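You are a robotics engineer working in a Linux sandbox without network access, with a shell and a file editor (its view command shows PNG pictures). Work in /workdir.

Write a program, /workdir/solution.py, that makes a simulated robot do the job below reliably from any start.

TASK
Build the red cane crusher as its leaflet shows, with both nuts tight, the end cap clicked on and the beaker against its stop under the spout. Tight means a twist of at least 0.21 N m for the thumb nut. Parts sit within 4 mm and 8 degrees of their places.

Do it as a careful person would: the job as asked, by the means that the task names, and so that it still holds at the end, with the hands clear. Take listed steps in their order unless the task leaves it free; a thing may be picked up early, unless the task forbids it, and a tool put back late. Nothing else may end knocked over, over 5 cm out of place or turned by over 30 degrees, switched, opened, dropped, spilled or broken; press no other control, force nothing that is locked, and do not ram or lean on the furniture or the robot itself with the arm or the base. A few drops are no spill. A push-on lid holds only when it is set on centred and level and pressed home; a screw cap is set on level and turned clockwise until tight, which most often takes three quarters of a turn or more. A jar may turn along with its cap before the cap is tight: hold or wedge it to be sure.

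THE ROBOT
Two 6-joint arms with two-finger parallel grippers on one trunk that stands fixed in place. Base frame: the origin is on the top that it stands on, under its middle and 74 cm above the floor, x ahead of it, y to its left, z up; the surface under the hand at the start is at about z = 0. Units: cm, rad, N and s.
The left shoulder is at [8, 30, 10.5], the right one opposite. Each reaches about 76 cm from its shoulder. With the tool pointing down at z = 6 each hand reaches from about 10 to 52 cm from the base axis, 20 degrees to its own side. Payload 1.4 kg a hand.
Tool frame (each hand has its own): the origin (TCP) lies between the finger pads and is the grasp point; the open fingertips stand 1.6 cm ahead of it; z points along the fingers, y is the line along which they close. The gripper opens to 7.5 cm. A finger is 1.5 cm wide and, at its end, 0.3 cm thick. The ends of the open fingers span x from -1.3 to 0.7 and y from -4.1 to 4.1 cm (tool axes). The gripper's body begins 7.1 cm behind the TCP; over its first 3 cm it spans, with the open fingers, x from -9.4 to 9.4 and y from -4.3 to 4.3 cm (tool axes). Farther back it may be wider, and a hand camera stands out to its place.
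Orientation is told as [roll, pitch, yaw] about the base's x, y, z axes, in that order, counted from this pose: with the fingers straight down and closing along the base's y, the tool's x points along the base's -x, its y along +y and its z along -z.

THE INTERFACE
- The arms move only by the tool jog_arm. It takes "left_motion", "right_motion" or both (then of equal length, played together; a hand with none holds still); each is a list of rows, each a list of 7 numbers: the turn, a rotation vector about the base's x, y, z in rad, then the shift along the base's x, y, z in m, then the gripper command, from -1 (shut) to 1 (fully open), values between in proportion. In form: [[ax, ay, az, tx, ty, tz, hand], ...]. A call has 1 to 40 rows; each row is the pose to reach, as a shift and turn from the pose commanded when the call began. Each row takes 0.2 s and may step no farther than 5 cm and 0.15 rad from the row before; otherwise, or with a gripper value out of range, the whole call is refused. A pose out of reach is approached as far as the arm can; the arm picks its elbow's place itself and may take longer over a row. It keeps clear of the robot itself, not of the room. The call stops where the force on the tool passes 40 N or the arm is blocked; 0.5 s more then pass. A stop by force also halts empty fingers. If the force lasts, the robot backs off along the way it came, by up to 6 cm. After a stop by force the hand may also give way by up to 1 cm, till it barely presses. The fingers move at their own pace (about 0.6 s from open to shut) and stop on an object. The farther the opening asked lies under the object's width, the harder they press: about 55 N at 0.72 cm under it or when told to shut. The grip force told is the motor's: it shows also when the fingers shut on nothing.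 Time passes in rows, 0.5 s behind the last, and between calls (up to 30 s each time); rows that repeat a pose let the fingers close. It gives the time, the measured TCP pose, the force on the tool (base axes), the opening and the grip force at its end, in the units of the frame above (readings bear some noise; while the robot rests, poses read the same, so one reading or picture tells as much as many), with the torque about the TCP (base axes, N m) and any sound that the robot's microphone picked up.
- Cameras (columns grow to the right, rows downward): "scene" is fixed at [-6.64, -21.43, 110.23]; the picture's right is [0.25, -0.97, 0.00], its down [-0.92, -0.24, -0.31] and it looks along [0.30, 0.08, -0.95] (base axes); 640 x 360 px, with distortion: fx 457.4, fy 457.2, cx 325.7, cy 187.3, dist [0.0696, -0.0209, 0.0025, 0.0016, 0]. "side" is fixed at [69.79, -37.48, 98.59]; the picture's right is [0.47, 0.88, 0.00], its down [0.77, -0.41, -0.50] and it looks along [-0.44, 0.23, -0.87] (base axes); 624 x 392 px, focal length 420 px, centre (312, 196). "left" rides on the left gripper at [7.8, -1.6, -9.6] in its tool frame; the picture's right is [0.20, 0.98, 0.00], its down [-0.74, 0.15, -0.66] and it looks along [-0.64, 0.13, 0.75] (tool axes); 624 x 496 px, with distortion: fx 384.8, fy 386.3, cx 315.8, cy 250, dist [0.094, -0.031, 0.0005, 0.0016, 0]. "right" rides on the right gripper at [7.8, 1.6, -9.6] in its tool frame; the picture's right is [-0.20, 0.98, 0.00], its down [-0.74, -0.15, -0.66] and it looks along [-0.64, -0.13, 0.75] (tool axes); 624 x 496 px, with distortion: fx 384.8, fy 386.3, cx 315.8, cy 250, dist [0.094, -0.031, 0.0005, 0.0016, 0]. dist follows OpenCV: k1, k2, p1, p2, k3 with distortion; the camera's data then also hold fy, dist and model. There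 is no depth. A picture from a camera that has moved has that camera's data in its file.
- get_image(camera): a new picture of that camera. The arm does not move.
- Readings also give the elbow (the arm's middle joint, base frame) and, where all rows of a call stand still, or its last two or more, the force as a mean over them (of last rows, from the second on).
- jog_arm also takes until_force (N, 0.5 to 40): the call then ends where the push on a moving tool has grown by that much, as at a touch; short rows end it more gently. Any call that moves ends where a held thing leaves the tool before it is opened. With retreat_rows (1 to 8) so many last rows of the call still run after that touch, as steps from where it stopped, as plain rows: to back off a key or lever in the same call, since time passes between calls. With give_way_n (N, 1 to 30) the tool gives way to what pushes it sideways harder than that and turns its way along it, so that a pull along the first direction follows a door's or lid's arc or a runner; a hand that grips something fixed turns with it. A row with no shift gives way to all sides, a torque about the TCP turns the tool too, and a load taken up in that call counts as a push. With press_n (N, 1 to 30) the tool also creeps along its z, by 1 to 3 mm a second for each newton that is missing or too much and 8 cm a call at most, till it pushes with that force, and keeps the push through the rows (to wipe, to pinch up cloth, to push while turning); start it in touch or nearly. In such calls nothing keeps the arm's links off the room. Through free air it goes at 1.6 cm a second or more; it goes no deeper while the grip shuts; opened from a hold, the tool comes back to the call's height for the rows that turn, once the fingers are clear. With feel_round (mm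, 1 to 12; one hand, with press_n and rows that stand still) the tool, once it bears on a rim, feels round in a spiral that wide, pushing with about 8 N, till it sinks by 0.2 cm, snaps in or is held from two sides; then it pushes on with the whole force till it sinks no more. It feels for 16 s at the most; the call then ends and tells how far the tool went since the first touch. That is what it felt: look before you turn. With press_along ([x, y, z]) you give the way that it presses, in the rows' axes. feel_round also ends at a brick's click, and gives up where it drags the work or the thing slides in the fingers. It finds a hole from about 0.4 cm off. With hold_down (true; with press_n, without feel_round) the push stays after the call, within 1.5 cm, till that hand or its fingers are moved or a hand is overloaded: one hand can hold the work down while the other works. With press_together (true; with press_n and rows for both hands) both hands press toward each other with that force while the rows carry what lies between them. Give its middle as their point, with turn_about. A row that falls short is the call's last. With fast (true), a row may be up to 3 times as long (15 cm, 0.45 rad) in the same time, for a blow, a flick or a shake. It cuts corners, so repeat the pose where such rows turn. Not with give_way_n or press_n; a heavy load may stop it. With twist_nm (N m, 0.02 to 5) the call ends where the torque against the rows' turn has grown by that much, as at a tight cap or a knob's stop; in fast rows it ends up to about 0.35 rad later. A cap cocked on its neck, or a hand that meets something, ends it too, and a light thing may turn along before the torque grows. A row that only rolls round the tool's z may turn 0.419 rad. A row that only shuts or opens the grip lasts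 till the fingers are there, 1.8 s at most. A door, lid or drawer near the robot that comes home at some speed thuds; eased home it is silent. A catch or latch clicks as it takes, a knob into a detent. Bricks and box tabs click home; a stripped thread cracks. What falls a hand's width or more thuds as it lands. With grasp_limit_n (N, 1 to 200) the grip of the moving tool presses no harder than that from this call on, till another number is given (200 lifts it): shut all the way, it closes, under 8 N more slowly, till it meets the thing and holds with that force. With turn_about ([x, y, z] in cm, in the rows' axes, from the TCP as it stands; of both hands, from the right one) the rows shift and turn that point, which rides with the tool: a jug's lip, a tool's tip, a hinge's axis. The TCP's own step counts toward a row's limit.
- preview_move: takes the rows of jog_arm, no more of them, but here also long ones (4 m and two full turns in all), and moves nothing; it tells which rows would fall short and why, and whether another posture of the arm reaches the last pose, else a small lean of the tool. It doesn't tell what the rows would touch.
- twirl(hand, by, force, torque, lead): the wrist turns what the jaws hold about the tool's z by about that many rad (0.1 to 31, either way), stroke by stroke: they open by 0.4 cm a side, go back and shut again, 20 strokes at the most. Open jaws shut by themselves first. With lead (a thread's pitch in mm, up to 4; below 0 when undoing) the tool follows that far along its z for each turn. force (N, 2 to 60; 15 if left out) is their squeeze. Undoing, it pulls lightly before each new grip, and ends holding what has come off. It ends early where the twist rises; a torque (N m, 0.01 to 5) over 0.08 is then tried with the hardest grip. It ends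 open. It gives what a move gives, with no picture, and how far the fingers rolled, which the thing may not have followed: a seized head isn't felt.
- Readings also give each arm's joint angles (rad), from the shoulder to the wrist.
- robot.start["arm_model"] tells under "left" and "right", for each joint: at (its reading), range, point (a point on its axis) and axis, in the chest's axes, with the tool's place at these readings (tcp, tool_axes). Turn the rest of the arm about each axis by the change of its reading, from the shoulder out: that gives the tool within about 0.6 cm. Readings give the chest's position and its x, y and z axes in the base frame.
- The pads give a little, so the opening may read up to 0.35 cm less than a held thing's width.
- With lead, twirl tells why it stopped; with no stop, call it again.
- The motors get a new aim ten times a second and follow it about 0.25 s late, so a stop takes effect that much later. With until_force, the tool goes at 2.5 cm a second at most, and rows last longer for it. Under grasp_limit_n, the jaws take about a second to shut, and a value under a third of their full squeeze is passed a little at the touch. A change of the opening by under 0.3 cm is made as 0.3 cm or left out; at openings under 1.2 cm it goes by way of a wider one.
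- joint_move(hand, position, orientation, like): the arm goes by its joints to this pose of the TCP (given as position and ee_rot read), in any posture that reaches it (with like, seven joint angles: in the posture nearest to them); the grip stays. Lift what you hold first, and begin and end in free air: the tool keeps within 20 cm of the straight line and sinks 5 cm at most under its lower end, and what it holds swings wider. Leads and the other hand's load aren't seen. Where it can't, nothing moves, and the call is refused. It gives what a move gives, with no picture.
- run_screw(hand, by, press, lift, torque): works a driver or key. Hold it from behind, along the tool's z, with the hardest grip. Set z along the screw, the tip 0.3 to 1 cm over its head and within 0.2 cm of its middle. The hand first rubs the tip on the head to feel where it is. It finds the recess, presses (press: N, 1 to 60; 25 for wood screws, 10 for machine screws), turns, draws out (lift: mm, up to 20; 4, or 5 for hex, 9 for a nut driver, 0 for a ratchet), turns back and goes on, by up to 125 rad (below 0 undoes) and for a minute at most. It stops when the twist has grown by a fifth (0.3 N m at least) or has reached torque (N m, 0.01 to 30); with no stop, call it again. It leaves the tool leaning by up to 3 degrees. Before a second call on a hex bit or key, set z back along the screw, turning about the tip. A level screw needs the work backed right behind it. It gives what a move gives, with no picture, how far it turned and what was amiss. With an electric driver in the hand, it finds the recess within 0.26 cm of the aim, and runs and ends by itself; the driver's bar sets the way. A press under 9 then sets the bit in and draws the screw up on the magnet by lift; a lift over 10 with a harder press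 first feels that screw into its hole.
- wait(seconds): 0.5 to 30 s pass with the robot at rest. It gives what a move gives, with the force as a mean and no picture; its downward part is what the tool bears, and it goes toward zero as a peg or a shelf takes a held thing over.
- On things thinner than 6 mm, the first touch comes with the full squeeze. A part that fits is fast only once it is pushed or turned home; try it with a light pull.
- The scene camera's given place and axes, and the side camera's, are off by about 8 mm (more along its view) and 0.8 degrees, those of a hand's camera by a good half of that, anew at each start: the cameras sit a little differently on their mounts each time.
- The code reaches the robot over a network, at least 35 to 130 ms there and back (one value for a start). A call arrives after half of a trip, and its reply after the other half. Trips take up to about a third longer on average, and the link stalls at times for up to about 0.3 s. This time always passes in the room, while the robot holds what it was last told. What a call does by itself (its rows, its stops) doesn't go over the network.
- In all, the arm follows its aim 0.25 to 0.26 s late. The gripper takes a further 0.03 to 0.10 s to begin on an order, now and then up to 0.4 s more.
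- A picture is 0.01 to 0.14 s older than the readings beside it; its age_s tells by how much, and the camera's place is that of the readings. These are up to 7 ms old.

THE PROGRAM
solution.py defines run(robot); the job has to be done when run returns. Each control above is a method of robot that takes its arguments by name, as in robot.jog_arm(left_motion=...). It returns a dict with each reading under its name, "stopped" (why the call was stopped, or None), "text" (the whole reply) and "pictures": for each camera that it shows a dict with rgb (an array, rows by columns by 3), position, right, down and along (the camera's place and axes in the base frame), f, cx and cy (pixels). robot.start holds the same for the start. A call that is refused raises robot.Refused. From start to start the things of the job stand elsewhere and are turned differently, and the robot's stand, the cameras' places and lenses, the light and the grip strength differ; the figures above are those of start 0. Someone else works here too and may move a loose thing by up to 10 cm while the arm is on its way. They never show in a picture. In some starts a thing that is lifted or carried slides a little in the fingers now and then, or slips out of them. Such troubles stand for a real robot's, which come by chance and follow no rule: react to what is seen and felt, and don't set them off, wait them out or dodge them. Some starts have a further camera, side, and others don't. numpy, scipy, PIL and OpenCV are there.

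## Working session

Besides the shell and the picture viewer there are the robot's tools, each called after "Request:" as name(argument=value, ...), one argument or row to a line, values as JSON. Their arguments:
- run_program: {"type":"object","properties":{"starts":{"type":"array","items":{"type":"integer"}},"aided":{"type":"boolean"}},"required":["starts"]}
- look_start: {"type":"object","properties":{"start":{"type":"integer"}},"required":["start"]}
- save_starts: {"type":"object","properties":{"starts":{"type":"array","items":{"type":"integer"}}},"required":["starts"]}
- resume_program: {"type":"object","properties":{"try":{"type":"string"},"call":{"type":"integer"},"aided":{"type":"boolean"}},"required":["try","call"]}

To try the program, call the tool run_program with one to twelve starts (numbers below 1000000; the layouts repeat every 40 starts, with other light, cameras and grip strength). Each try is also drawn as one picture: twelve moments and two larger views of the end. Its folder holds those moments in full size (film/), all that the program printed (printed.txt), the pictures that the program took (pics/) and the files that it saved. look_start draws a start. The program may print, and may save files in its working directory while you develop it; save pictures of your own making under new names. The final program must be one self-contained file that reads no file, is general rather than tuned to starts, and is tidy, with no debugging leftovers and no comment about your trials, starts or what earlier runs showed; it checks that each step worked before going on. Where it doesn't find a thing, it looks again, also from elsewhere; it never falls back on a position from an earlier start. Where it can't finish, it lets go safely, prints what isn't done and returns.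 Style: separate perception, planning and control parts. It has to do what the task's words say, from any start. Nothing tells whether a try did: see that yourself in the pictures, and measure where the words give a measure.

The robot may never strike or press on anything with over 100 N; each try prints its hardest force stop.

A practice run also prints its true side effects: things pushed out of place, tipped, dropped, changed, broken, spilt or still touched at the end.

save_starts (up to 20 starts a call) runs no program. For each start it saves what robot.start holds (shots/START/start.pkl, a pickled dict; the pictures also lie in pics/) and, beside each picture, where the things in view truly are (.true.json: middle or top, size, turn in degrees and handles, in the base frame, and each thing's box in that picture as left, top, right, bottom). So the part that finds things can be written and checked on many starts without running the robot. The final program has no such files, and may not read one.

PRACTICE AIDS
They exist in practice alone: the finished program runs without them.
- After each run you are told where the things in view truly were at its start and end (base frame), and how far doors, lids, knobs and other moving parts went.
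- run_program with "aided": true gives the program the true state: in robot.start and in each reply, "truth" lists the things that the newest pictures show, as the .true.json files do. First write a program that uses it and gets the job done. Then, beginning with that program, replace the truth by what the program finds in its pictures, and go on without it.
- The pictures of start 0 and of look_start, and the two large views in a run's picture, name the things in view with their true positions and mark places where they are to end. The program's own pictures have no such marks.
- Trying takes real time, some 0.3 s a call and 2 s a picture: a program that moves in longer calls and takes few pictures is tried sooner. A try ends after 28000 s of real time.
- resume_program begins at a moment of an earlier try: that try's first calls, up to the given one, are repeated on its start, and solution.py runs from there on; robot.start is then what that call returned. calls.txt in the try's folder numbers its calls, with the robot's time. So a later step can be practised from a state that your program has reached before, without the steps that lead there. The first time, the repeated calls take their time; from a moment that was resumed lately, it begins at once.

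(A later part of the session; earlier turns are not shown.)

```bash
cd /workdir; for s in 12 31; do echo == $s; grep -n "TROUBLE\|checkpoint" runs/027_start$s/log.txt | cut -c1-150 | awk '/checkpoint/{c=$3" "$4" "$5;next}{print c, $0}' | cut -c1-170; done; cat lg.sh
```

```text
== 12
167 s02 t=376 70:TROUBLE the bush is not where it was
231 s04 t=525 121:TROUBLE the left arm stopped on its way (stopped in row 7 (left hand): the held thing left the tool; the commanded pose is now the measured one)
522 s12 t=1101 336:TROUBLE the thumb nut is not where it was
934 s16 t=1979 479:TROUBLE the fingers did not get the gear
1037 s19 t=2199 572:TROUBLE the right hand cannot bring the part there as it holds it
1037 s19 t=2199 576:TROUBLE the right hand cannot bring the part there as it holds it
1037 s19 t=2199 598:TROUBLE the right hand cannot bring the part there as it holds it
1037 s19 t=2199 603:TROUBLE the right arm stopped on its way (right hand out of reach, approached as far as the arm can)
1037 s19 t=2199 623:TROUBLE the right hand cannot bring the part there as it holds it
1037 s19 t=2199 627:TROUBLE the right hand cannot bring the part there as it holds it
1037 s19 t=2199 648:TROUBLE the right arm stopped on its way (right hand out of reach, approached as far as the arm can)
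1037 s19 t=2199 652:TROUBLE the right hand cannot bring the part there as it holds it
1037 s19 t=2199 674:TROUBLE the right hand cannot bring the part there as it holds it
1037 s19 t=2199 728:TROUBLE the beaker does not go in
1037 s19 t=2199 750:TROUBLE the right hand cannot bring the part there as it holds it
1037 s19 t=2199 752:TROUBLE the beaker has slipped from the fingers
1037 s19 t=2199 770:TROUBLE no beaker is to be found
1037 s19 t=2199 780:TROUBLE no beaker is to be found
1037 s19 t=2199 790:TROUBLE no beaker is to be found
== 31
440 s09 t=939 286:TROUBLE the bush does not go in
526 s11 t=1107 331:TROUBLE the right arm stopped on its way (right hand out of reach, approached as far as the arm can)
526 s11 t=1107 338:TROUBLE the right arm stopped on its way (right hand out of reach, approached as far as the arm can)
526 s11 t=1107 344:TROUBLE the right arm stopped on its way (right hand out of reach, approached as far as the arm can)
526 s11 t=1107 361:TROUBLE the fingers did not get the bush
778 s13 t=1702 434:TROUBLE the left arm stopped on its way (left hand out of reach, approached as far as the arm can)
962 s15 t=2128 507:TROUBLE the fingers did not get the gear
1054 s18 t=2292 588:TROUBLE the right arm stopped on its way (right hand out of reach, approached as far as the arm can)
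1054 s18 t=2292 594:TROUBLE the end cap is not where it was
1054 s18 t=2292 603:TROUBLE the right arm stopped on its way (right hand out of reach, approached as far as the arm can)
1054 s18 t=2292 678:TROUBLE the crank does not point as the leaflet shows
1054 s18 t=2292 714:TROUBLE the crank does not point as the leaflet shows
1054 s18 t=2292 737:TROUBLE the crank does not point as the leaflet shows
1054 s18 t=2292 760:TROUBLE the crank does not point as the leaflet shows
1054 s18 t=2292 783:TROUBLE the crank does not point as the leaflet shows
1054 s18 t=2292 806:TROUBLE the crank does not point as the leaflet shows
1054 s18 t=2292 829:TROUBLE the crank does not point as the leaflet shows
1054 s18 t=2292 852:TROUBLE the crank does not point as the leaflet shows
1054 s18 t=2292 875:TROUBLE the crank does not point as the leaflet shows
1054 s18 t=2292 898:TROUBLE the crank does not point as the leaflet shows
#!/bin/bash
# lg.sh RUN FROM TO : log between the LEG lines of two seats, compact
awk -v a="LEG $2 " -v b="LEG $3 " 'index($0,a)==1{p=1} index($0,b)==1{p=0} p' /workdir/runs/$1/log.txt | grep -v -E "${4:-^XXX}" | sed -e 's/  */ /g;s/\[ /[/g;s/ \]/]/g' | cut -c1-${5:-170}
```

```bash
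cd /workdir; cat src/j_scout.py
```

```text
def cells(xs, ys, z=2.0):
    """Points over a part of the table, but for the robot's feet."""
    points = Chart(xs, ys, 3.0).points(z).reshape(-1, 3)
    return points[np.min([norm(points[:, :2] - foot) for foot in ((0, 0), (6, 30), (6, -30))], 0) > 6]


class Scout(Hands):
    """Looks round with the hands' cameras till it knows where everything is."""

    def look(self, hand, *wishes, tries=300):
        """Takes pictures for wishes, each told as points, number of views, distances and earlier pictures."""
        if hand in self.held:
            return []
        space, lens, pictures = self.space(hand), self.drive.lenses[hand], []
        views = [q for points, count, distances, earlier in wishes
                 for q in plan_views(space, lens, points, count, distances, self.rng, self.scene.screens(), earlier, tries)]
        for q in in_short_order(self.drive.joints(hand), views):
            with contextlib.suppress(Trouble):
                self.go(hand, q, FULL_OPENING)
                pictures.append(self.drive.picture(hand))
        return pictures

    def survey(self):
        """Calibrates the arms and finds the base, the fixtures and the parts."""
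        for hand in HANDS:
            across = heading(np.pi / 2 - SIDE[hand] * self.drive.joints(hand)[0])
            self.drive.reach(hand, nudged(self.drive.tool(hand), np.r_[-0.45 * across, -2, 0, 13]), 10.0)
        pictures, scene = [], self.scene
        for turn in range(3):
            try:
                self.sweep(pictures, ("right", "left") if turn % 2 == 0 else ("left", "right"))
                calibration = self.calibrate(pictures)
                break
            except Trouble:
                if turn == 2:
                    raise
        find_fixtures(scene, pictures)
        self.unseen, spots = [], find_plain_parts(scene, pictures, *self.table())
        level = [part for part in scene.parts if part.kind is not GEAR and abs(part.frame.at[2, 2]) > 0.9999]
        calibration.anchor([scene.base] + level, (3, 3, 2.5, 2, 1.6))
        self.examine(spots, pictures)
        if scene.missing():
            self.search(*self.table(), pictures)

    def sweep(self, pictures, order):
        """Adds pictures from high up, by each hand in turn, of the base, the leaflet and that hand's side."""
        self.park(order[1])
        pictures += self.look(order[0], (cells((18, 42), (-25, 36), 8.0), 4, (36, 55), ()))
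        x, y = find_tray(pictures)[:2, 3]
        leaflet = np.array([(50 + z / 2, y + along, z) for along in range(-4, 30, 5) for z in (3, 10, 17, 24)])
        for hand in order:
            count, side = (14, (y - 2, y + 61)) if hand == "left" else (11, (y - 56, y + 12))
            self.park(OTHER[hand])
            pictures += self.look(hand, (cells((x - 7, x + 7), (y - 8, y + 8), 8.0), 4, (24, 48), ()),
                                  (leaflet, 4, (26, 55), ()), (cells((5, 57), side), count, (26, 48), pictures), tries=500)

    def calibrate(self, pictures):
        calibration = Calibration(self.arms, pictures)
        for picture in pictures:
            postures = {picture.hand: self.arms[picture.hand].true_joints(picture.read), OTHER[picture.hand]: PARK}
            picture.place_robot([self.arms[h].balls(q, hand_balls(h, FULL_OPENING)) for h, q in postures.items()])
        base = Part(BASE, Frame(find_base(pictures), None))
        calibration.anchor([base], (20, 10, 5, 3, 3, 3, 3, 3, 3, 2.5, 2.5, 2))
        self.scene.base, self.scene.wood = base, wood_hues(pictures)
        for picture in pictures:
            picture.frame.cov = None
        return calibration

    def beware(self, spots=None):
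        """Keeps the hands over whatever may stand unseen, anywhere or at the given spots."""
        tall = ({*ROLLS} & {*self.scene.missing()} if spots is None
                else any(sign == "thick" and kinds_at(self.scene, sign, spot) for sign, spot in spots))
        self.floor = 15.0 if tall else 8.0

    def close_views(self, spot, pictures, count):
        """Adds to the pictures till so many show a spot from near by; returns those that do."""
        screens, near = self.scene.screens(), self.floor + 8
        points = spot + np.r_[2.5 * heading(np.arange(5) * 2 * np.pi / 5), [Z]]

        def good():
            return [picture for picture in pictures if norm(picture.eye() - spot) < near + 12
                    and picture.shows(points, 15).mean() > 0.8 and unhidden(points, picture.eye(), screens).mean() > 0.6]

        for hand, enough in zip(sorted(HANDS, key=lambda h: -SIDE[h] * spot[1]), (count, 2)):
            if len(good()) < enough:
                if norm(self.drive.balls(OTHER[hand])[0] - spot).min() < 25:
                    self.park(OTHER[hand])
                pictures += self.look(hand, (points, count - len(good()), (near, near + 10), good()), tries=150)
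        return good()

    def inspect(self, spot, kinds, pictures, count=3):
        """Finds out from close views which of the kinds lies at a spot."""
        views = self.close_views(spot, pictures, count)
        views += [picture for picture in best_views(pictures, spot, 2.0, 3, self.scene.screens()) if picture not in views]
        match = identify(self.scene, views, spot, kinds, True)
        if match.fit < 0.85:
            match = max(match, identify(self.scene, views, spot, kinds, False))
        log("inspect", spot, len(pictures), len(views), match.part and match.part.kind.name, match.evidence, match.fit)
        return match

    def examine(self, spots, pictures, most=20):
        """Inspects spots at which missing parts may lie; the doubtful ones last and twice."""
        scene, tried, doubtful = self.scene, [], []
        for sign, spot in spots:
            self.beware(spots)
            kinds = [kind for kind in kinds_at(scene, sign, spot)
                     if all(norm(spot - at) > 1.6 or kind not in those for at, those in tried)]
            if kinds and len(tried) < most:
                tried.append((spot, kinds))
                match = self.inspect(spot, kinds, pictures)
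                if match.fit > 0.6:
                    large = match.part.kind.shape.size > 4
                    if not (accept(scene, match, 0.86, 130 if large else 60) or accept(scene, match, 0.7, 145 + 30 * large)):
                        doubtful.append(match)
        for match in sorted(doubtful, reverse=True):
            if has_room(scene, match.part) and not by_a_foot(match.part.middle()):
                kinds = [kind for kind in scene.missing() if match.part.kind.signs[0] in kind.signs]
                accept(scene, self.inspect(match.part.middle(), kinds, pictures, 5), 0.68, 60)
        self.floor = 0.0

    def search(self, xs, ys, pictures, on_crusher=False):
        """Looks over a zone afresh for the missing parts."""
        self.beware()
        points = cells(xs, ys)
        for hand in HANDS:
            mine = points[SIDE[hand] * (points[:, 1] - self.scene.base.frame.at[1, 3] / 2) > -4]
            if len(mine) > len(points) / 4:
                self.park(OTHER[hand])
                pictures += self.look(hand, (mine, min(4 + len(mine) // 40, 12), (25, 42), pictures))
        self.examine(find_plain_parts(self.scene, pictures, xs, ys, on_crusher), pictures)

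    def retrieve(self, needed):
        """Seeks a lost part where it was last known and round there; a kind that is needed, all over the table."""
        scene, pictures = self.scene, []
        if self.last_seen:
            (kind, (x, y, _)), self.last_seen = self.last_seen, None
            self.examine([(kind.signs[0], np.r_[x, y, scene.ground(np.r_[x, y, 0]) + 1.2])], pictures)
            if kind in scene.missing():
                self.search((max(x - 15, 0), x + 15), (y - 15, y + 15), pictures, True)
            if kind in scene.missing():
                self.search(*self.table(), pictures, True)
        elif not scene.loose(needed):
            self.search(*self.table(), pictures, True)

    def view(self, thing, distances, count=2):
        """Fresh pictures of a thing, by the nearer hand if it is free."""
        middle, pictures = thing.middle(), []
        points = middle + 1.15 * (carry(thing.frame.world(), thing.kind.corners[::3]) - middle)
        for hand in sorted(HANDS, key=lambda each: -SIDE[each] * middle[1]):
            if len(pictures) < count and hand not in self.held:
                self.park(OTHER[hand])
                pictures += self.look(hand, (points, count, distances, ()), tries=150)
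        return pictures

    def check_base(self):
        """Looks whether the base stands where it did, and finds it if it does not."""
        base, before = self.scene.base, self.scene.base.frame.at
        pictures = self.view(base, (30, 45))
        if pictures and find_crusher(self.scene, pictures)[base][0] < 0.42:
            base.frame.at = before
            find_base_again(self.scene, self.view(base, (38, 52), 5))

    def table(self):
        """The spans of x and y in which parts may lie."""
        return (3, 60), self.scene.base.frame.at[1, 3] + np.array([-58, 62])
```

```bash
cd /workdir; head -120 runs/027_start0/log.txt | sed -e 's/  */ /g;s/\[ /[/g;s/ \]/]/g' | cut -c1-150
```

```text
ok thumb nut [22.98 -23.69 1.94] 209 1.2 0
ok bush [40.33 42.22 0.85] 139 0.88 180
ok bush [21.3 13.41 2.02] 211 1.09 0
ok bush [29.16 29.56 2.02] 258 1.1 0
ok bush [19.08 32.13 2.02] 95 0.77 0
ok bush [29.54 21.07 2.02] 239 1.1 0
ok top plate [41.53 -39.55 2.59] 835 1.14 0
ok sleeve [33.48 -43.82 5.34] 179 1.02 0
ok sleeve [32.84 -49.55 5.34] 222 1.09 0
ok gear [28.74 -28.34 2.19] 308 0.74 0
ok beaker [33.27 13.89 3.57] 352 0.99 0
ok long roll [36.29 26.73 8.37] 272 0.93 0
ok end cap [18.06 -49.27 1.82] 71 0.94 0
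ok short roll [18.55 18.81 6.82] 175 0.76 0
inspect [15.87 -37.76 0.9] 48 3 thumb nut 141.9 1.01
ok thumb nut [16.07 -37.79 2.02] 142 1.01 86
inspect [26.76 -45.68 0.9] 51 3 gear 325.77 0.84
ok gear [26.62 -45.3 2.19] 326 0.84 0
inspect [27.09 -36.44 2.3] 53 3 gear 318.05 0.87
ok gear [27.66 -36.79 2.19] 318 0.87 0
inspect [58.77 35.17 0.9] 53 3 short roll 26.65 0.49
inspect [50.85 -16.97 2.3] 56 3 crank 117.01 0.58
inspect [53.49 -55.58 0.9] 59 3 short roll 1.55 0.4
inspect [53.49 35.83 0.9] 59 3 short roll 29.72 0.49
inspect [59.76 -29.84 2.3] 59 3 short roll -0.89 0.38
inspect [32.7 53.65 2.5] 62 3 short roll -23.47 0.34
inspect [35.67 -29.51 2.3] 65 3 crank 369.01 0.99
ok crank [34.99 -32.39 4.49] 369 0.99 0
inspect [47.22 9.76 2.5] 68 3 short roll 137.95 0.75
inspect [49.86 -10.7 2.3] 68 3 short roll 84.26 0.63
inspect [29.73 -1.79 2.3] 71 3 bush -38.47 0.22
inspect [29.4 -7.07 2.3] 73 3 bush -38.27 0.19
inspect [10.59 53.98 2.5] 76 3 short roll -134.52 0.1
inspect [51.51 34.51 2.5] 79 3 short roll -29.83 0.32
inspect [12.57 -46.01 2.3] 79 4 short roll -159.68 0.12
inspect [17.52 -11.03 2.5] 82 3 short roll -57.82 0.22
inspect [15.87 55.63 2.5] 82 4 short roll -75.02 0.23
inspect [47.55 4.15 2.5] 83 4 short roll 186.68 0.81
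inspect [50.85 -17. 2.3] 107 3 short roll 106.7 0.71
inspect [56.79 35.8 0.9] 107 3 short roll -45.46 0.16
inspect [10.26 55.6 0.9] 107 3 bush -26.69 0.3
inspect [52.83 -55.94 0.9] 107 3 short roll 1.09 0.4
inspect [59.76 -30.53 0.9] 107 3 short roll -2.22 0.36
inspect [31.38 -7.1 2.3] 107 4 bush 18.47 0.49
inspect [30.06 -1.82 2.3] 107 5 bush -11.49 0.34
inspect [49.53 -10.73 2.3] 107 3 short roll 107.88 0.72
inspect [17.52 -11.72 2.5] 107 3 short roll -56.66 0.15
inspect [47.88 -9.08 2.5] 109 3 short roll -19.6 0.31
inspect [3. 43.39 3.3] 112 3 short roll 89.91 0.61
inspect [24.45 -16.34 2.5] 115 3 short roll -70.8 0.21
inspect [52.17 35.14 2.5] 115 4 short roll -36.78 0.31
inspect [13.56 -2.15 2.5] 118 4 short roll -113.47 0.17
inspect [8.61 38.44 3.3] 118 3 short roll 18.13 0.43
inspect [47.55 55.6 2.5] 121 3 short roll -27.97 0.33
inspect [7.62 22.6 2.3] 124 3 short roll 95.91 0.65
inspect [27.09 -6.44 2.5] 124 4 short roll -24.08 0.02
inspect [33.36 -31.85 2.5] 124 4 short roll -42.8 0.31
inspect [7.62 -22.61 2.3] 127 3 short roll 12.4 0.42
missing ['bush', 'short roll']
== checkpoint 268 s00 t=689 cpu=187
real 1090
plan bush 0.3 1.1
LEG 0 bush left [21.4 13.42 2.02] 15.0 (0, 0, 1.4) False 1.4
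sighted bush [0.21 -0.08 -0.03] 0.85
sighted bush [0.04 -0.01 0.02] 0.84
at grasp [0.05 -0.01 0.05]
closed bush -0.16 46.0
hold 0.78 [0.16 -0.05 -0.04 -0.01 0.03 -0.02]
side view 0.75 2
hold 0.75 [0.14 0.33 -0.04 -0. -0.01 0.01]
measure l 0.55/709 r 0.61/724 held l 0.70/90 held r 0.58/51 bias [0.25 -0.05 -0.09 -0.11 -0.05 0.12] [-0.15 -0.14 -0.16 0.02 -0.02 -0.21]
 v001
off [0.01 0.09 2.93] tilt [-1.07 -0.04] yaw -138.59
peck 1.1 0.69 [0.15 -0.06 0.] [1.5, -2.4, 7.7] 2.33
slide 0.2 0.65 [0.11 -0.07 0.] [-0.3, -1.4, 9.0]
measure l 0.62/738 r 0.62/769 bias [0.24 -0.04 -0.03 -0.09 -0.01 0.06] [-0.19 -0.17 -0.15 0.05 -0.04 -0.21]
 v002
VERIFY bush 0.76 140.33 [-0.06 -0.04 0.07] [0.3 -0.52] -138.74
== checkpoint 290 s01 t=730 cpu=193
real 1146
plan bush 0.3 0.8
LEG 1 bush left [29.65 21.08 2.02] 15.0 (0, 0, 1.4) False 1.15
sighted bush [0.19 -0.06 -0.04] 0.86
sighted bush [-0.05 -0.06 0.02] 0.84
at grasp [-0.08 0.12 0.01]
closed bush -0.13 46.1
hold 0.79 [-0.04 0.18 0.01 -0.03 0.03 0.01]
side view 0.74 4
hold 0.08 [0.01 -0.55 -0. -0.01 -0.01 0.01]
 in fitting: the bush has shifted in the fingers
TROUBLE the bush has shifted in the fingers
measure r 0.65/1010 r 0.61/1027 bias [-0.17 0.18 0.16 -0.06 0.05 -0.14] [-0.42 -0.1 0.15 -0.07 -0.01 -0.08]
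 v003
hold 0.76 [-0.14 0.96 0.04 0.04 0.01 -0.03]
side view 0.68 2
hold 0.67 [-0.02 -0.17 0.01 -0.01 -0. -0.01]
measure l 0.58/901 r 0.63/993 held l 0.62/100 held r 0.60/44 bias [0.24 -0.23 -0.05 0.04 -0.02 0.08] [0.52 0.19 -0.3 0.06 -0.02 0.07]
 v004
off [-0.03 -0.06 2.83] tilt [-0.07 0.11] yaw 153.67
peck 1.1 0.58 [-0.04 -0.03 -0.] [1.2, -2.7, 6.9] 2.37
slide 0.2 0.55 [-0.07 -0.03 -0.] [1.2, -2.8, 8.6]
measure l 0.54/989 r 0.62/999 bias [0.16 -0.01 -0.14 0. -0.03 -0.02] [0.43 0.2 -0.18 0.1 -0.01 0.11]
 v005
VERIFY bush 0.72 134.3 [-0. 0.07 0.09] [0.78 -0.87] 153.67
== checkpoint 323 s02 t=804 cpu=198
real 1243
plan bush 0.8 1.5
LEG 2 bush left [29.25 29.62 2.02] 30.0 (0, 0, 1.4) False 2.33
sighted bush [0.17 -0.23 -0.02] 0.81
sighted bush [0. -0.08 0.05] 0.8
at grasp [-0.06 -0.06 0.03]
closed bush -0.12 49.7
hold 0.77 [0.09 0.25 -0.05 -0. 0.04 -0.03]
side view 0.78 3
 ! 338 jog_arm [('right hand out of reach, approached as far as the arm can', 'row 1 (row 1: the arm would meet the other arm; short by 2.3 cm and 0.0
hold 0.73 [-0.09 -0.09 0.05 0.01 0. 0.]
measure l 0.62/668 r 0.70/883 held l 0.69/100 held r 0.35/33 bias [0.14 -0.16 -0.05 0.03 0.04 0.03] [1.01 0.02 0.38 0.06 0.14 0.25]
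 v006
off [0.31 0.02 2.82] tilt [-0.34 0.51] yaw -116.38
peck 1.1 0.53 [-0.05 -0.1 -0.] [0.9, -0.4, 7.4] 2.38
```

View /workdir/runs/027_start0/film.png

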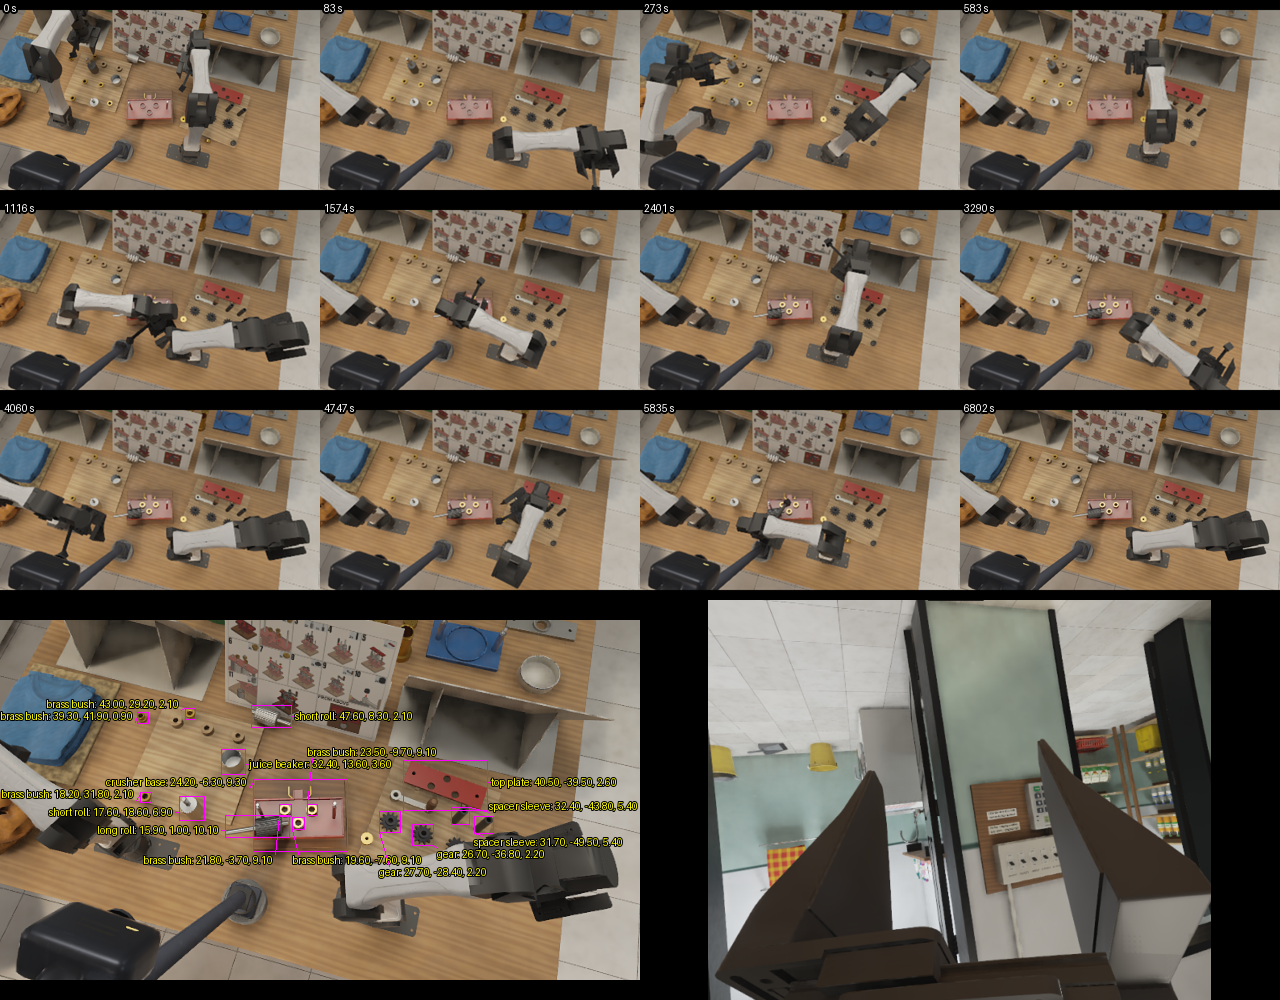

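```bash
cd /workdir; awk '/checkpoint.*s03/{p=1} p' runs/027_start0/log.txt | head -70 | sed -e 's/  */ /g;s/\[ /[/g;s/ \]/]/g' | cut -c1-190; ls runs/027_start0/ | tr '\n' ' ' | cut -c1-600
```

```text
== checkpoint 348 s03 t=857 cpu=201
real 1312
plan long roll 1.0 1.4
LEG 3 long roll left [36.41 26.71 8.36] 30.0 (0, 0, 12.0) False 2.32
sighted long roll [0.09 -0.07 -0.11] 0.75
sighted long roll [-0.02 -0.01 0.02] 0.77
at grasp [-0.02 0.1 -0.06]
closed long roll -0.04 54.1
hold 0.79 [-0.1 0.42 0.08 0.05 0.07 -0.07]
side view 1.16 0
hold 0.76 [0.02 -0.12 -0.01 -0.01 -0.03 0.]
measure l 0.56/206 r 0.72/893 held l 0.75/159 held r 0.83/128 bias [0.13 -0.4 0.11 0.05 0.1 0.21] [1. 0.26 0.36 0.09 0.11 0.29]
 v008
off [0.16 -0.21 3.64] tilt [0.01 0.19] yaw -172.64
peck 1.5 1.61 [0.22 -0.75 0.] [0.2, -0.1, 5.9] 1.14
peck 1.5 1.6 [0.18 -0.28 0.] [0.3, -1.1, 5.8] 1.14
hold 0.73 [0.05 6.22 -0.03 1.1 -0.02 -0.77]
measure l 0.61/289 r 0.69/856 held l 0.73/152 held r 0.78/146 bias [-0.18 0.18 -0.35 -0.02 0.03 0.37] [0.92 -0.04 0.29 -0.01 0.09 0.23]
 v009
off [0.97 0.38 1.85] tilt [-4.54 -0.89] yaw -173.54
peck 1.5 1.78 [0.26 -0.85 0.] [0.7, -1.8, 5.2] 1.14
peck 1.5 0.8 [-0.25 0.97 -0.] [1.0, -2.7, -1.2] 1.13
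slide -0.25 0.43 [0.3 -0.67 0.] [-1.2, 2.1, 4.6]
measure l 0.38/326 r 0.51/936 bias [0.14 0.13 -0.33 -0.02 -0.02 0.09] [0.75 -0.08 0.4 0. 0.04 0.24]
 v010
VERIFY long roll 0.12 323.98 [0.04 0. -0.15] [-1.17 0.64] -173.49
measure r 0.62/1096 r 0.47/1058 bias [-0.46 0.22 0.23 0.02 -0.11 0.03] [-0.4 0.09 -0.18 -0.06 0.03 0.17]
 v011
measure r 0.45/967 r 0.38/982 r 0.54/1062 bias [0.09 -0.21 -0.05 -0.01 -0.11 -0.15] [-0.45 0.39 0.1 0.1 -0. -0.05] [-0.33 -0.03 0.02 0.02 -0.02 -0.04]
 v012
VERIFY long roll 0.02 514.74 [0.09 -0.4 0.13] [0.3 1.09] -173.59
TROUBLE the long roll is not to be seen in its seat
measure r 0.63/1237 r 0.54/1061 bias [-0.28 -0.11 0.05 -0.01 -0.03 -0.06] [-0.15 0.32 -0.13 0.02 0.02 0.05]
 v013
inspect [20.64 -7.44 2.81] 6 0 None -inf 0.0
inspect [30.39 -7.26 2.3] 18 4 bush -36.0 0.27
inspect [29.73 -1.98 2.3] 18 3 bush -7.71 0.36
inspect [35.34 -5.94 2.3] 18 3 bush 7.14 0.9
inspect [19.5 7.26 2.5] 21 3 short roll -93.34 0.21
inspect [31.71 2.97 2.3] 22 3 bush -21.47 0.22
inspect [28.08 -7.26 2.5] 24 4 long roll -35.21 0.33
inspect [17.19 -11.22 2.5] 24 4 long roll -15.58 0.35
inspect [30.72 4.62 2.5] 24 3 short roll -55.15 0.09
inspect [7.29 -22.44 2.3] 27 3 short roll 132.16 0.69
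inspect [13.23 -1.98 2.5] 29 3 long roll -8.96 0.36
inspect [35.34 -6.93 2.5] 29 4 long roll -14.31 0.33
inspect [10.92 7.26 3.3] 30 5 short roll -165.95 0.11
inspect [9.93 2.64 3.3] 30 4 short roll -115.11 0.09
inspect [25.77 -18.48 2.5] 33 4 short roll -39.7 0.14
inspect [21.48 -20.79 2.5] 34 4 short roll -59.45 0.15
inspect [9.6 -20.79 0.9] 34 4 short roll 85.37 0.55
inspect [5.64 -20.46 0.9] 34 3 short roll 131.78 0.69
inspect [7.62 55.54 0.9] 61 3 bush -17.97 0.32
inspect [57.78 35.41 0.9] 61 3 long roll 2.08 0.4
inspect [50.85 -17.06 2.3] 64 3 short roll 60.44 0.6
inspect [52.83 -56. 0.9] 64 3 short roll 4.18 0.41
inspect [30.06 -7.16 2.3] 64 4 bush -13.84 0.35
inspect [30.06 -1.88 2.3] 64 7 bush 61.12 0.8
inspect [50.19 -10.46 2.3] 66 4 long roll 84.11 0.63
inspect [59.76 -29.93 0.9] 66 3 long roll -16.28 0.26
inspect [33.36 53.23 2.5] 69 3 long roll -17.06 0.36
inspect [8.61 53.89 2.5] 69 3 short roll -135.45 0.07
inspect [33.03 -33.23 2.5] 72 3 short roll 11.42 0.43
inspect [21.15 20.89 3.3] 75 4 long roll -39.78 0.3
inspect [51.51 35.74 2.5] 78 4 short roll 12.13 0.42
inspect [19.5 8.35 2.5] 78 4 short roll -121.16 0.21
inspect [56.13 35.41 2.5] 80 4 short roll -31.3 0.34
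inspect [49.86 55.54 2.5] 83 3 short roll -41.69 0.3
inspect [45.57 33.76 2.5] 83 4 short roll -43.51 0.33
inspect [47.22 -11.45 2.5] 83 4 long roll 58.15 0.52
calls.txt ck_2338_end.pkl ck_268_s00.pkl ck_290_s01.pkl ck_323_s02.pkl ck_348_s03.pkl film film.png keep log.txt meta.pkl pics printed.txt scene.pkl solution.py v001_bus.jpg v002_bus.jpg v003_bus.jpg v004_bus.jpg v005_bus.jpg v006_bus.jpg v007_bus.jpg v008_lon.jpg v009_lon.jpg v010_lon.jpg v011_lon.jpg v012_lon.jpg v013_bus.jpg v014_bus.jpg v015_bus.jpg v016_bus.jpg v017_bus.jpg v018_bus.jpg v019_bus.jpg v020_bus.jpg v021_bus.jpg v022_bus.jpg v023_bus.jpg v024_bus.jpg v025_bus.jpg v026_bus.jpg 
```

```bash
cd /workdir; python3 -c "
import cv2,numpy as np
ims=[cv2.imread('runs/027_start0/v%03d_%s.jpg'%(n,k)) for n,k in ((7,'bus'),(8,'lon'),(9,'lon'),(10,'lon'))]
cv2.imwrite('tmp/a.png',np.vstack([np.hstack(ims[:2]),np.hstack(ims[2:])]))"; sed -n 120,132p runs/027_start0/log.txt | cut -c1-200; sed -n 345,375p runs/027_start0/calls.txt | cut -c1-150
```

```text
peck 1.1 0.53 [-0.05 -0.1  -0.  ] [0.9, -0.4, 7.4] 2.38
slide 0.2 0.49 [-0.01 -0.07 -0.  ] [0.7, 2.0, 8.6]
measure l 0.64/815 r 0.70/889 bias [ 0.21 -0.05 -0.29 -0.06 -0.06  0.01] [0.96 0.09 0.43 0.06 0.14 0.29]
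  v007
VERIFY bush 0.7 143.36 [-0.02  0.06  0.12] [ 0.28 -0.58] -116.27
== checkpoint 348 s03 t=857 cpu=201
real 1312
plan long roll 1.0 1.4
LEG 3 long roll left [36.41 26.71  8.36] 30.0 (0, 0, 12.0) False 2.32
sighted long roll [ 0.09 -0.07 -0.11] 0.75
sighted long roll [-0.02 -0.01  0.02] 0.77
at grasp [-0.02  0.1  -0.06]
closed long roll -0.04 54.1
345 854.6 s jog_arm
346 856.7 s jog_arm
347 856.8 s get_image
348 856.9 s get_image
349 861.4 s jog_arm
350 862.8 s jog_arm
351 862.8 s get_image
352 864.3 s jog_arm
353 864.4 s get_image
354 865.4 s jog_arm
355 866.8 s jog_arm
356 868.0 s jog_arm
357 868.1 s get_image
358 870.0 s jog_arm
359 875.8 s jog_arm
360 877.3 s jog_arm
361 878.2 s get_image
362 878.4 s get_image
363 880.5 s jog_arm
364 882.7 s jog_arm
365 882.8 s get_image
366 883.1 s get_image
367 885.4 s jog_arm
368 887.6 s jog_arm
369 888.8 s jog_arm
370 889.8 s jog_arm
371 891.0 s jog_arm
372 893.3 s jog_arm
373 893.4 s get_image
374 893.5 s get_image
375 900.1 s jog_arm
```

View /workdir/tmp/a.png

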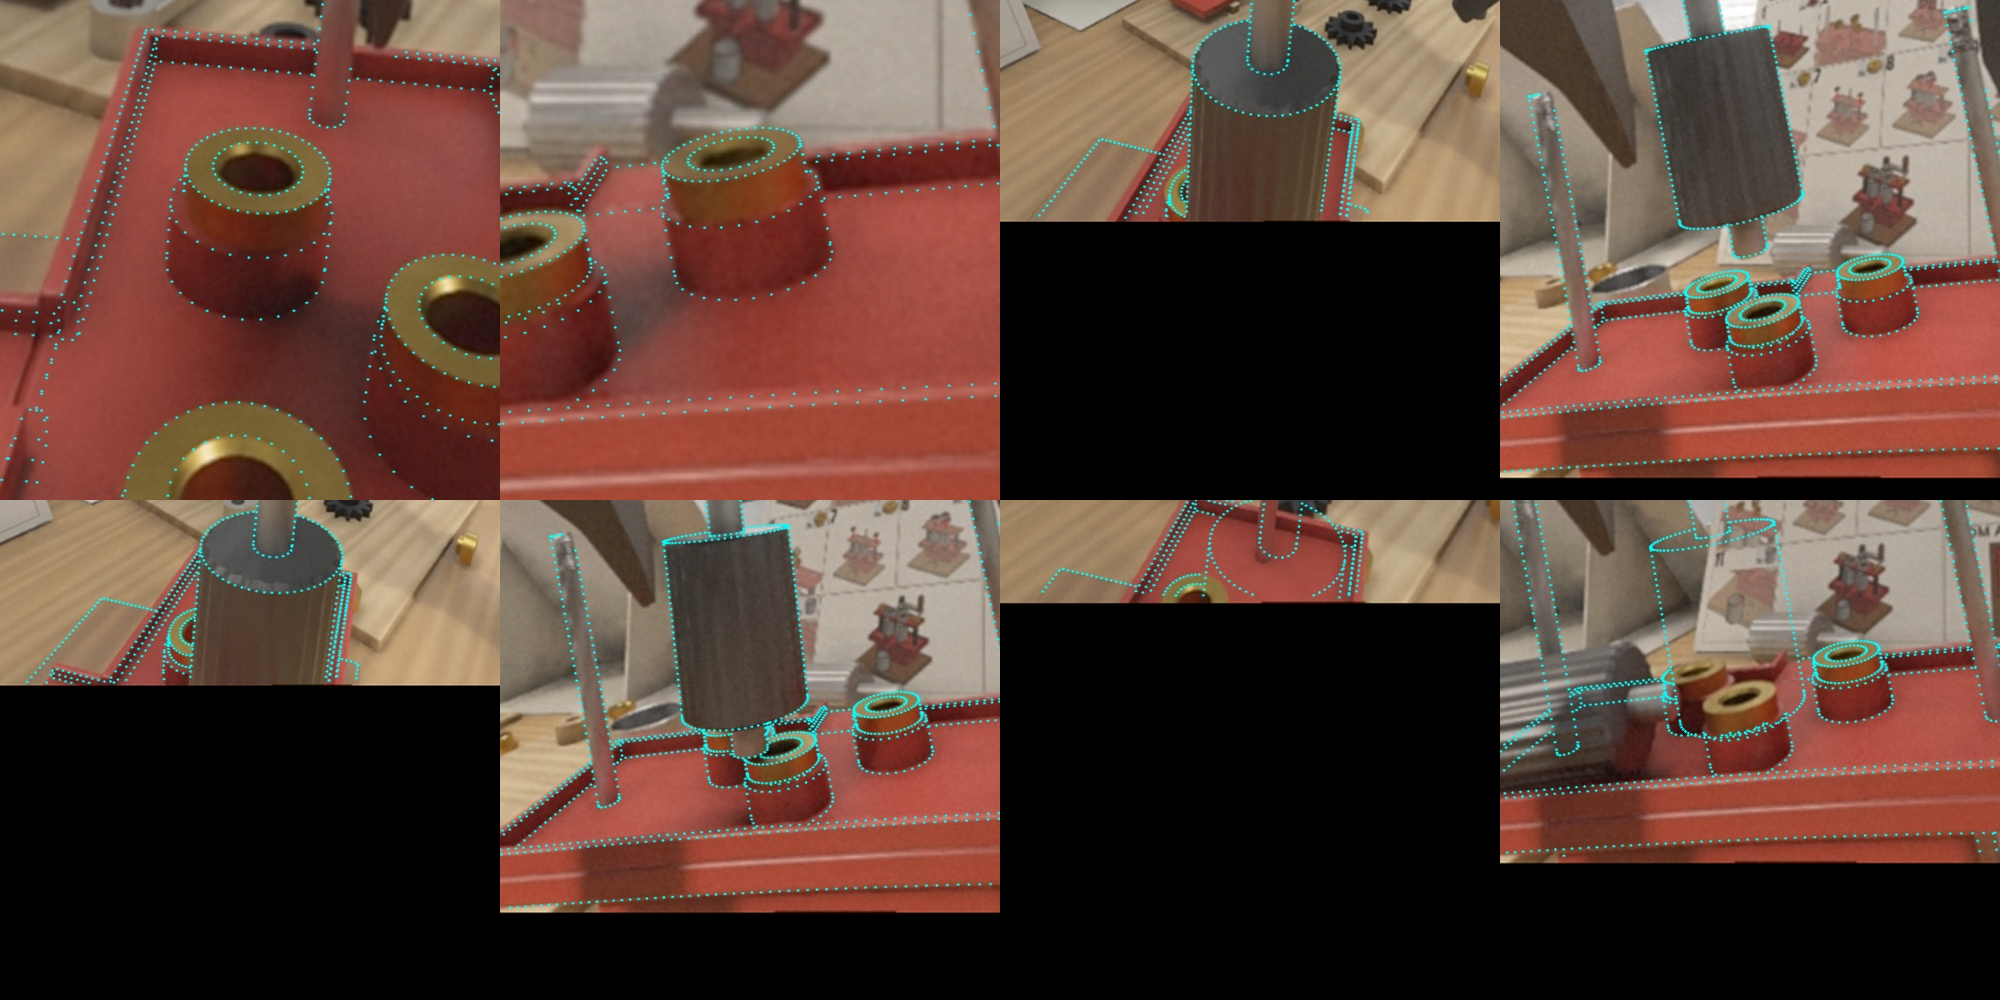

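```bash
cd /workdir; cat > dev/pecks.py <<'EOF'
import sys,glob,re,collections,numpy as np
st=collections.defaultdict(list);det=[]
for f in sorted(sum((glob.glob(f'/workdir/runs/{r}_start*/log.txt') for r in sys.argv[1:]),[])):
    seat=None;cur={}
    def flush():
        for g,v in cur.items(): st[(name,g)].append((len(v),f.split('/')[-2],v))
        cur.clear()
    for l in open(f):
        if l.startswith('LEG'):
            flush();m=re.match(r'LEG (\d+) (.*?) (left|right)',l);seat=int(m[1]);name=m[2]+('U' if seat in(9,10,11) else '')
        elif l.startswith('peck'):
            t=[float(x) for x in re.findall(r'-?\d+\.\d*',l)];cur.setdefault(t[0],[]).append((t[1]-t[0],t[2],t[3]))
    flush()
for k,v in sorted(st.items()):
    n=np.array([x[0] for x in v]);ok=np.array([x[2][0][1:] for x in v if x[0]==1])
    print(k,len(n),'counts',dict(sorted(collections.Counter(n.tolist()).items())),'aside rms of hits %.2f'%(np.sqrt((ok**2).sum(1).mean()) if len(ok) else 0))
    if 'roll' in k[0] or 'sleeve' in k[0]:
        for c,r,p in v:
            if c>1: print('     ',r,np.round(p,2).tolist()[:5])
EOF
python3 dev/pecks.py 024 025 026 027; grep -n "class Seat" -A48 src/c_shape.py
```

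```text
('beaker', 1.1) 5 counts {1: 4, 12: 1} aside rms of hits 0.09
('bush', 1.1) 36 counts {1: 36} aside rms of hits 0.10
('bushU', 1.1) 23 counts {1: 23} aside rms of hits 0.10
('bushU', 3.6) 15 counts {1: 14, 2: 1} aside rms of hits 0.10
('bushU', 6.7) 8 counts {1: 7, 13: 1} aside rms of hits 0.16
('crank', 3.0) 6 counts {1: 6} aside rms of hits 0.09
('end cap', 1.0) 5 counts {1: 4, 2: 1} aside rms of hits 0.13
('gear', 1.0) 13 counts {1: 13} aside rms of hits 0.17
('gear', 1.9) 13 counts {1: 12, 2: 1} aside rms of hits 0.10
('gear', 5.0) 7 counts {1: 6, 3: 1} aside rms of hits 0.15
('long roll', 1.5) 12 counts {1: 11, 4: 1} aside rms of hits 0.16
      027_start0 [[0.11, 0.22, -0.75], [0.1, 0.18, -0.28], [0.28, 0.26, -0.85], [-0.7, -0.25, 0.97]]
('short roll', 1.5) 19 counts {1: 19} aside rms of hits 0.17
('sleeve', 10.6) 18 counts {1: 17, 2: 1} aside rms of hits 0.08
      027_start31 [[-0.09, -0.18, 0.33], [-0.39, -0.05, 0.08]]
('thumb nut', 0.75) 14 counts {1: 12, 2: 2} aside rms of hits 0.11
('top plate', 2.3) 9 counts {1: 7, 3: 1, 4: 1} aside rms of hits 0.11
('top plate', 3.3) 9 counts {1: 9} aside rms of hits 0.12
('top plate', 6.4) 9 counts {1: 9} aside rms of hits 0.15
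217:class Seat:
218-    """A part's place in the base's frame, to which it comes from the direction `out`. On its way it enters or passes
219-    something at each of the distances in `gates`, and it falls the last `drop` on its own. `shaft` is the seat of the
220-    roll over whose shaft it goes."""
221-    kind: Kind
222-    place: tuple
223-    gates: tuple
224-    drop: float = 0.0
225-    shaft: object = None
226-    out: tuple = (0, 0, 1)
227-
228-    def offset(self, at):
229-        """How far a part's pose lies before the seat, and how far beside its way."""
230-        offset = at[:3, 3] - self.place
231-        return offset @ self.out, norm(np.cross(offset, self.out))
232-
233-
234-ROLL_SEATS = [Seat(kind, (*at, 8.3), (1.5,)) for kind, at in zip((LONG_ROLL, SHORT_ROLL, SHORT_ROLL), SOCKETS[::-1])]
235-
236-
237-def _on_shaft(kind, roll, z, gates=(), drop=0.0):
238-    top = roll.place[2] + roll.kind.corners[:, 2].max()
239-    return Seat(kind, (*roll.place[:2], z), (top - z, *gates), drop, roll)
240-
241-
242-SEATS = ([Seat(BUSH, (*roll.place[:2], 8.1), (1.1,), 0.45) for roll in ROLL_SEATS] + ROLL_SEATS
243-         + [Seat(SLEEVE, (*at, TRAY_FLOOR), (STUD_TOP - TRAY_FLOOR,)) for at in STUDS]
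244-         + [Seat(PLATE, (0, 3.2, 16.3), (6.4, 3.3, 2.3))]
245-         + [_on_shaft(BUSH, roll, 16.0, (1.1,), 0.45) for roll in ROLL_SEATS]
246-         + [Seat(NUT, (*at, PLATE_TOP + THREAD), (STUD_TOP - PLATE_TOP - THREAD,)) for at in STUDS]
247-         + [_on_shaft(GEAR, roll, 17.7, (1.0,) * (roll.kind is SHORT_ROLL)) for roll in ROLL_SEATS]
248-         + [_on_shaft(CRANK, ROLL_SEATS[0], 19.7), _on_shaft(CAP, ROLL_SEATS[0], 21.7),
249-            Seat(BEAKER, (0, -5.6, BASE_TOP + 0.1), (1.1,), out=(0, -0.995, 0.1))])
250-COUNTS = {seat.kind: sum(other.kind is seat.kind for other in SEATS) for seat in SEATS}
```

```bash
cd /workdir; cat > tmp/q1.py <<'EOF'
import sys;sys.path.insert(0,'dev')
from lib import *
import pickle
M=pickle.load(open('runs/027_start0/meta.pkl','rb'))
for m in M:
    if m['n'] in(357,361,365,373):
        L=m['last'];print(m['n'],L['left_position'],L['left_ee_rot'],L['left_joint angles'],L['left_ft_force'],L['left_moment'])
        t=[x for x in (m['truth'] or []) if 'long' in str(x.get('name'))];print('   ',[{k:v for k,v in x.items() if k in('middle','turn')} for x in t])
print(np.round(JOINT_LOW,2),np.round(JOINT_HIGH,2))
EOF
python3 tmp/q1.py; grep -n "class Arm" -A75 src/b_arm.py | sed -n 1,90p
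```

```text
357 [35.21, 26.19, 15.76] [-0.016, -0.518, -0.211] [0.105, -0.216, 0.0, 1.927, 0.916, 1.503, -0.093] [-1.2, 0.4, -6.8] [-0.02, -0.02, 0.01]
    [{}]
361 [19.5, -7.55, 24.39] [-0.036, -0.539, -1.218] [1.21, 0.258, 0.0, 1.093, 1.251, 1.529, -0.007] [0.9, -0.5, -3.1] [0.03, 0.04, 0.04]
    [{}]
365 [19.4, -7.76, 22.37] [-0.04, -0.569, -1.22] [1.213, 0.194, 0.0, 1.271, 1.108, 1.527, -0.005] [0.3, -1.1, 5.8] [0.19, 0.08, 0.0]
    [{}]
373 [18.52, -3.67, 26.86] [-0.024, -0.681, -1.237] [1.196, -0.01, 0.0, 1.351, 1.121, 1.518, -0.033] [-0.4, -0.3, -1.5] [-0.03, -0.03, 0.03]
    [{}]
[-2.2  -1.3   0.5  -1.52  0.3  -2.04] [2.   2.   3.   1.52 2.84 2.04]
24:class Arm:
25-    """An arm's kinematics. Its values tell how it differs from its drawing: the offsets of its joints' readings, the
26-    joints' sag per N m, and the steps of the camera's mount and of the arm's foot."""
27-    EXPECTED = np.r_[np.zeros(6), np.array([0, 0.08, 0.1, 0.3, 1.0, 0.5]) * DEG, np.zeros(12)]
28-    SPREAD = np.r_[np.array([0.3, 1.2, 1.2, 3, 2, 2, 0.01, 0.06, 0.06, 0.2, 0.4, 0.3, 0.6, 0.6, 0.6]) * DEG,
29-                   [0.4] * 3, np.array([0.4, 1.0, 0.3]) * DEG, 1.5, 0.5, 0.5]
30-
31-    def __init__(self, hand):
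32-        self.hand, self.side, self.values = hand, SIDE[hand], self.EXPECTED.copy()
33-        self.axes = np.array([-self.side * Z, Y, Y, Y, -self.side * X, -self.side * Z])
34-        self.failed_in = []
35-
36-    def foot(self):
37-        return nudged(pose((6.0, 30.0 * self.side, 10.5)), self.values[18:])
38-
39-    def mount(self):
40-        """The camera's pose in the tool frame."""
41-        along = unit([-0.643, 0.1332 * self.side, 0.7543])
42-        right = unit(np.cross(along, Z))
43-        return nudged(pose((7.83, -1.62 * self.side, -9.65), np.c_[right, np.cross(along, right), along]),
44-                      self.values[12:18])
45-
46-    def frames(self, q):
47-        """The frames of the six links, each at its joint, and of the tool: shape (..., 7, 4, 4)."""
48-        turns = rot((np.asarray(q) - [0, 0, 0, 0, np.pi / 2, 0])[..., None] * self.axes)
49-        foot = self.foot()
50-        frames, axes, origin = [], foot[:3, :3], foot[:3, 3]
51-        for j in range(6):
52-            axes = axes @ turns[..., j, :, :]
53-            frames.append(pose(origin, axes))
54-            origin = origin + axes @ LINK_STEPS[j]
55-        return np.stack(frames + [pose(origin, axes)], -3)
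56-
57-    def tool(self, q):
58-        return self.frames(q)[..., 6, :, :]
59-
60-    def jacobian(self, q, point):
61-        """Turn (rows 0 to 2) and shift (rows 3 to 5) of a point that rides on the tool, for each joint."""
62-        frames = self.frames(q)[..., :6, :, :]
63-        axes = (frames[..., :3, :3] @ self.axes[..., None])[..., 0]
64-        return np.swapaxes(np.concatenate([axes, np.cross(axes, point[..., None, :] - frames[..., :3, 3])], -1), -1, -2)
65-
66-    def torques(self, q, load=0.0):
67-        """The torque (N m) about each joint of the arm's weight and of a load (kg) in its fingers."""
68-        frames = self.frames(q)
69-        axes = (frames[..., :6, :3, :3] @ self.axes[..., None])[..., 0]
70-        torques = np.zeros(np.shape(q))
71-        for link, middle, mass in LINK_MASSES + ((6, (0, 0, 0), load),):
72-            arms = carry(frames[..., link, :, :], middle)[..., None, :] - frames[..., :6, :3, 3]
73-            torques += dot(np.cross(arms, -0.0981 * mass * Z), axes) * (np.arange(6) <= link)
74-        return torques
75-
76-    def joints_for(self, t):
77-        """The joints that give tool poses, elbow up; NaN where out of reach."""
78-        t = inverse(self.foot()) @ t
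79-        x, z = t[..., :3, 0], t[..., :3, 2]
80-        wrist = t[..., :3, 3] - LINK_STEPS[5, 0] * x - LINK_STEPS[5, 2] * z
81-        azimuth = np.arctan2(wrist[..., 1], wrist[..., 0])
82-        out, across = heading(azimuth), heading(azimuth + np.pi / 2)
83-        link = unit(z - dot(z, across)[..., None] * across)
84-        fourth = wrist - LINK_STEPS[3, 2] * link
85-        radius, height = dot(fourth, out) - LINK_STEPS[0, 0], fourth[..., 2]
86-        upper, fore = norm(LINK_STEPS[1:3])
87-        cosine = (radius ** 2 + height ** 2 - upper ** 2 - fore ** 2) / (2 * upper * fore)
88-        bend = np.arccos(np.where(np.abs(cosine) < 1, cosine, np.nan))
89-        q2 = np.arctan2(radius, height) - np.arctan2(fore * np.sin(bend), upper + fore * np.cos(bend))
90-        q3 = bend + np.arctan2(-LINK_STEPS[2, 0], LINK_STEPS[2, 2])
91-        q4 = wrap(np.arctan2(dot(link, out), link[..., 2]) - q2 - q3)
92-        q5 = np.arccos(np.clip(-self.side * dot(z, across), -1, 1))
93-        unrolled = np.cross(across, link)
94-        q6 = -self.side * np.arctan2(dot(np.cross(unrolled, x), z), dot(unrolled, x))
95-        return np.stack([-self.side * azimuth, q2, q3, q4, q5, q6], -1)
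96-
97-    def true_joints(self, read, load=0.0):
98-        return read + self.values[:6] + self.values[6:12] * self.torques(read, load)
99-
```

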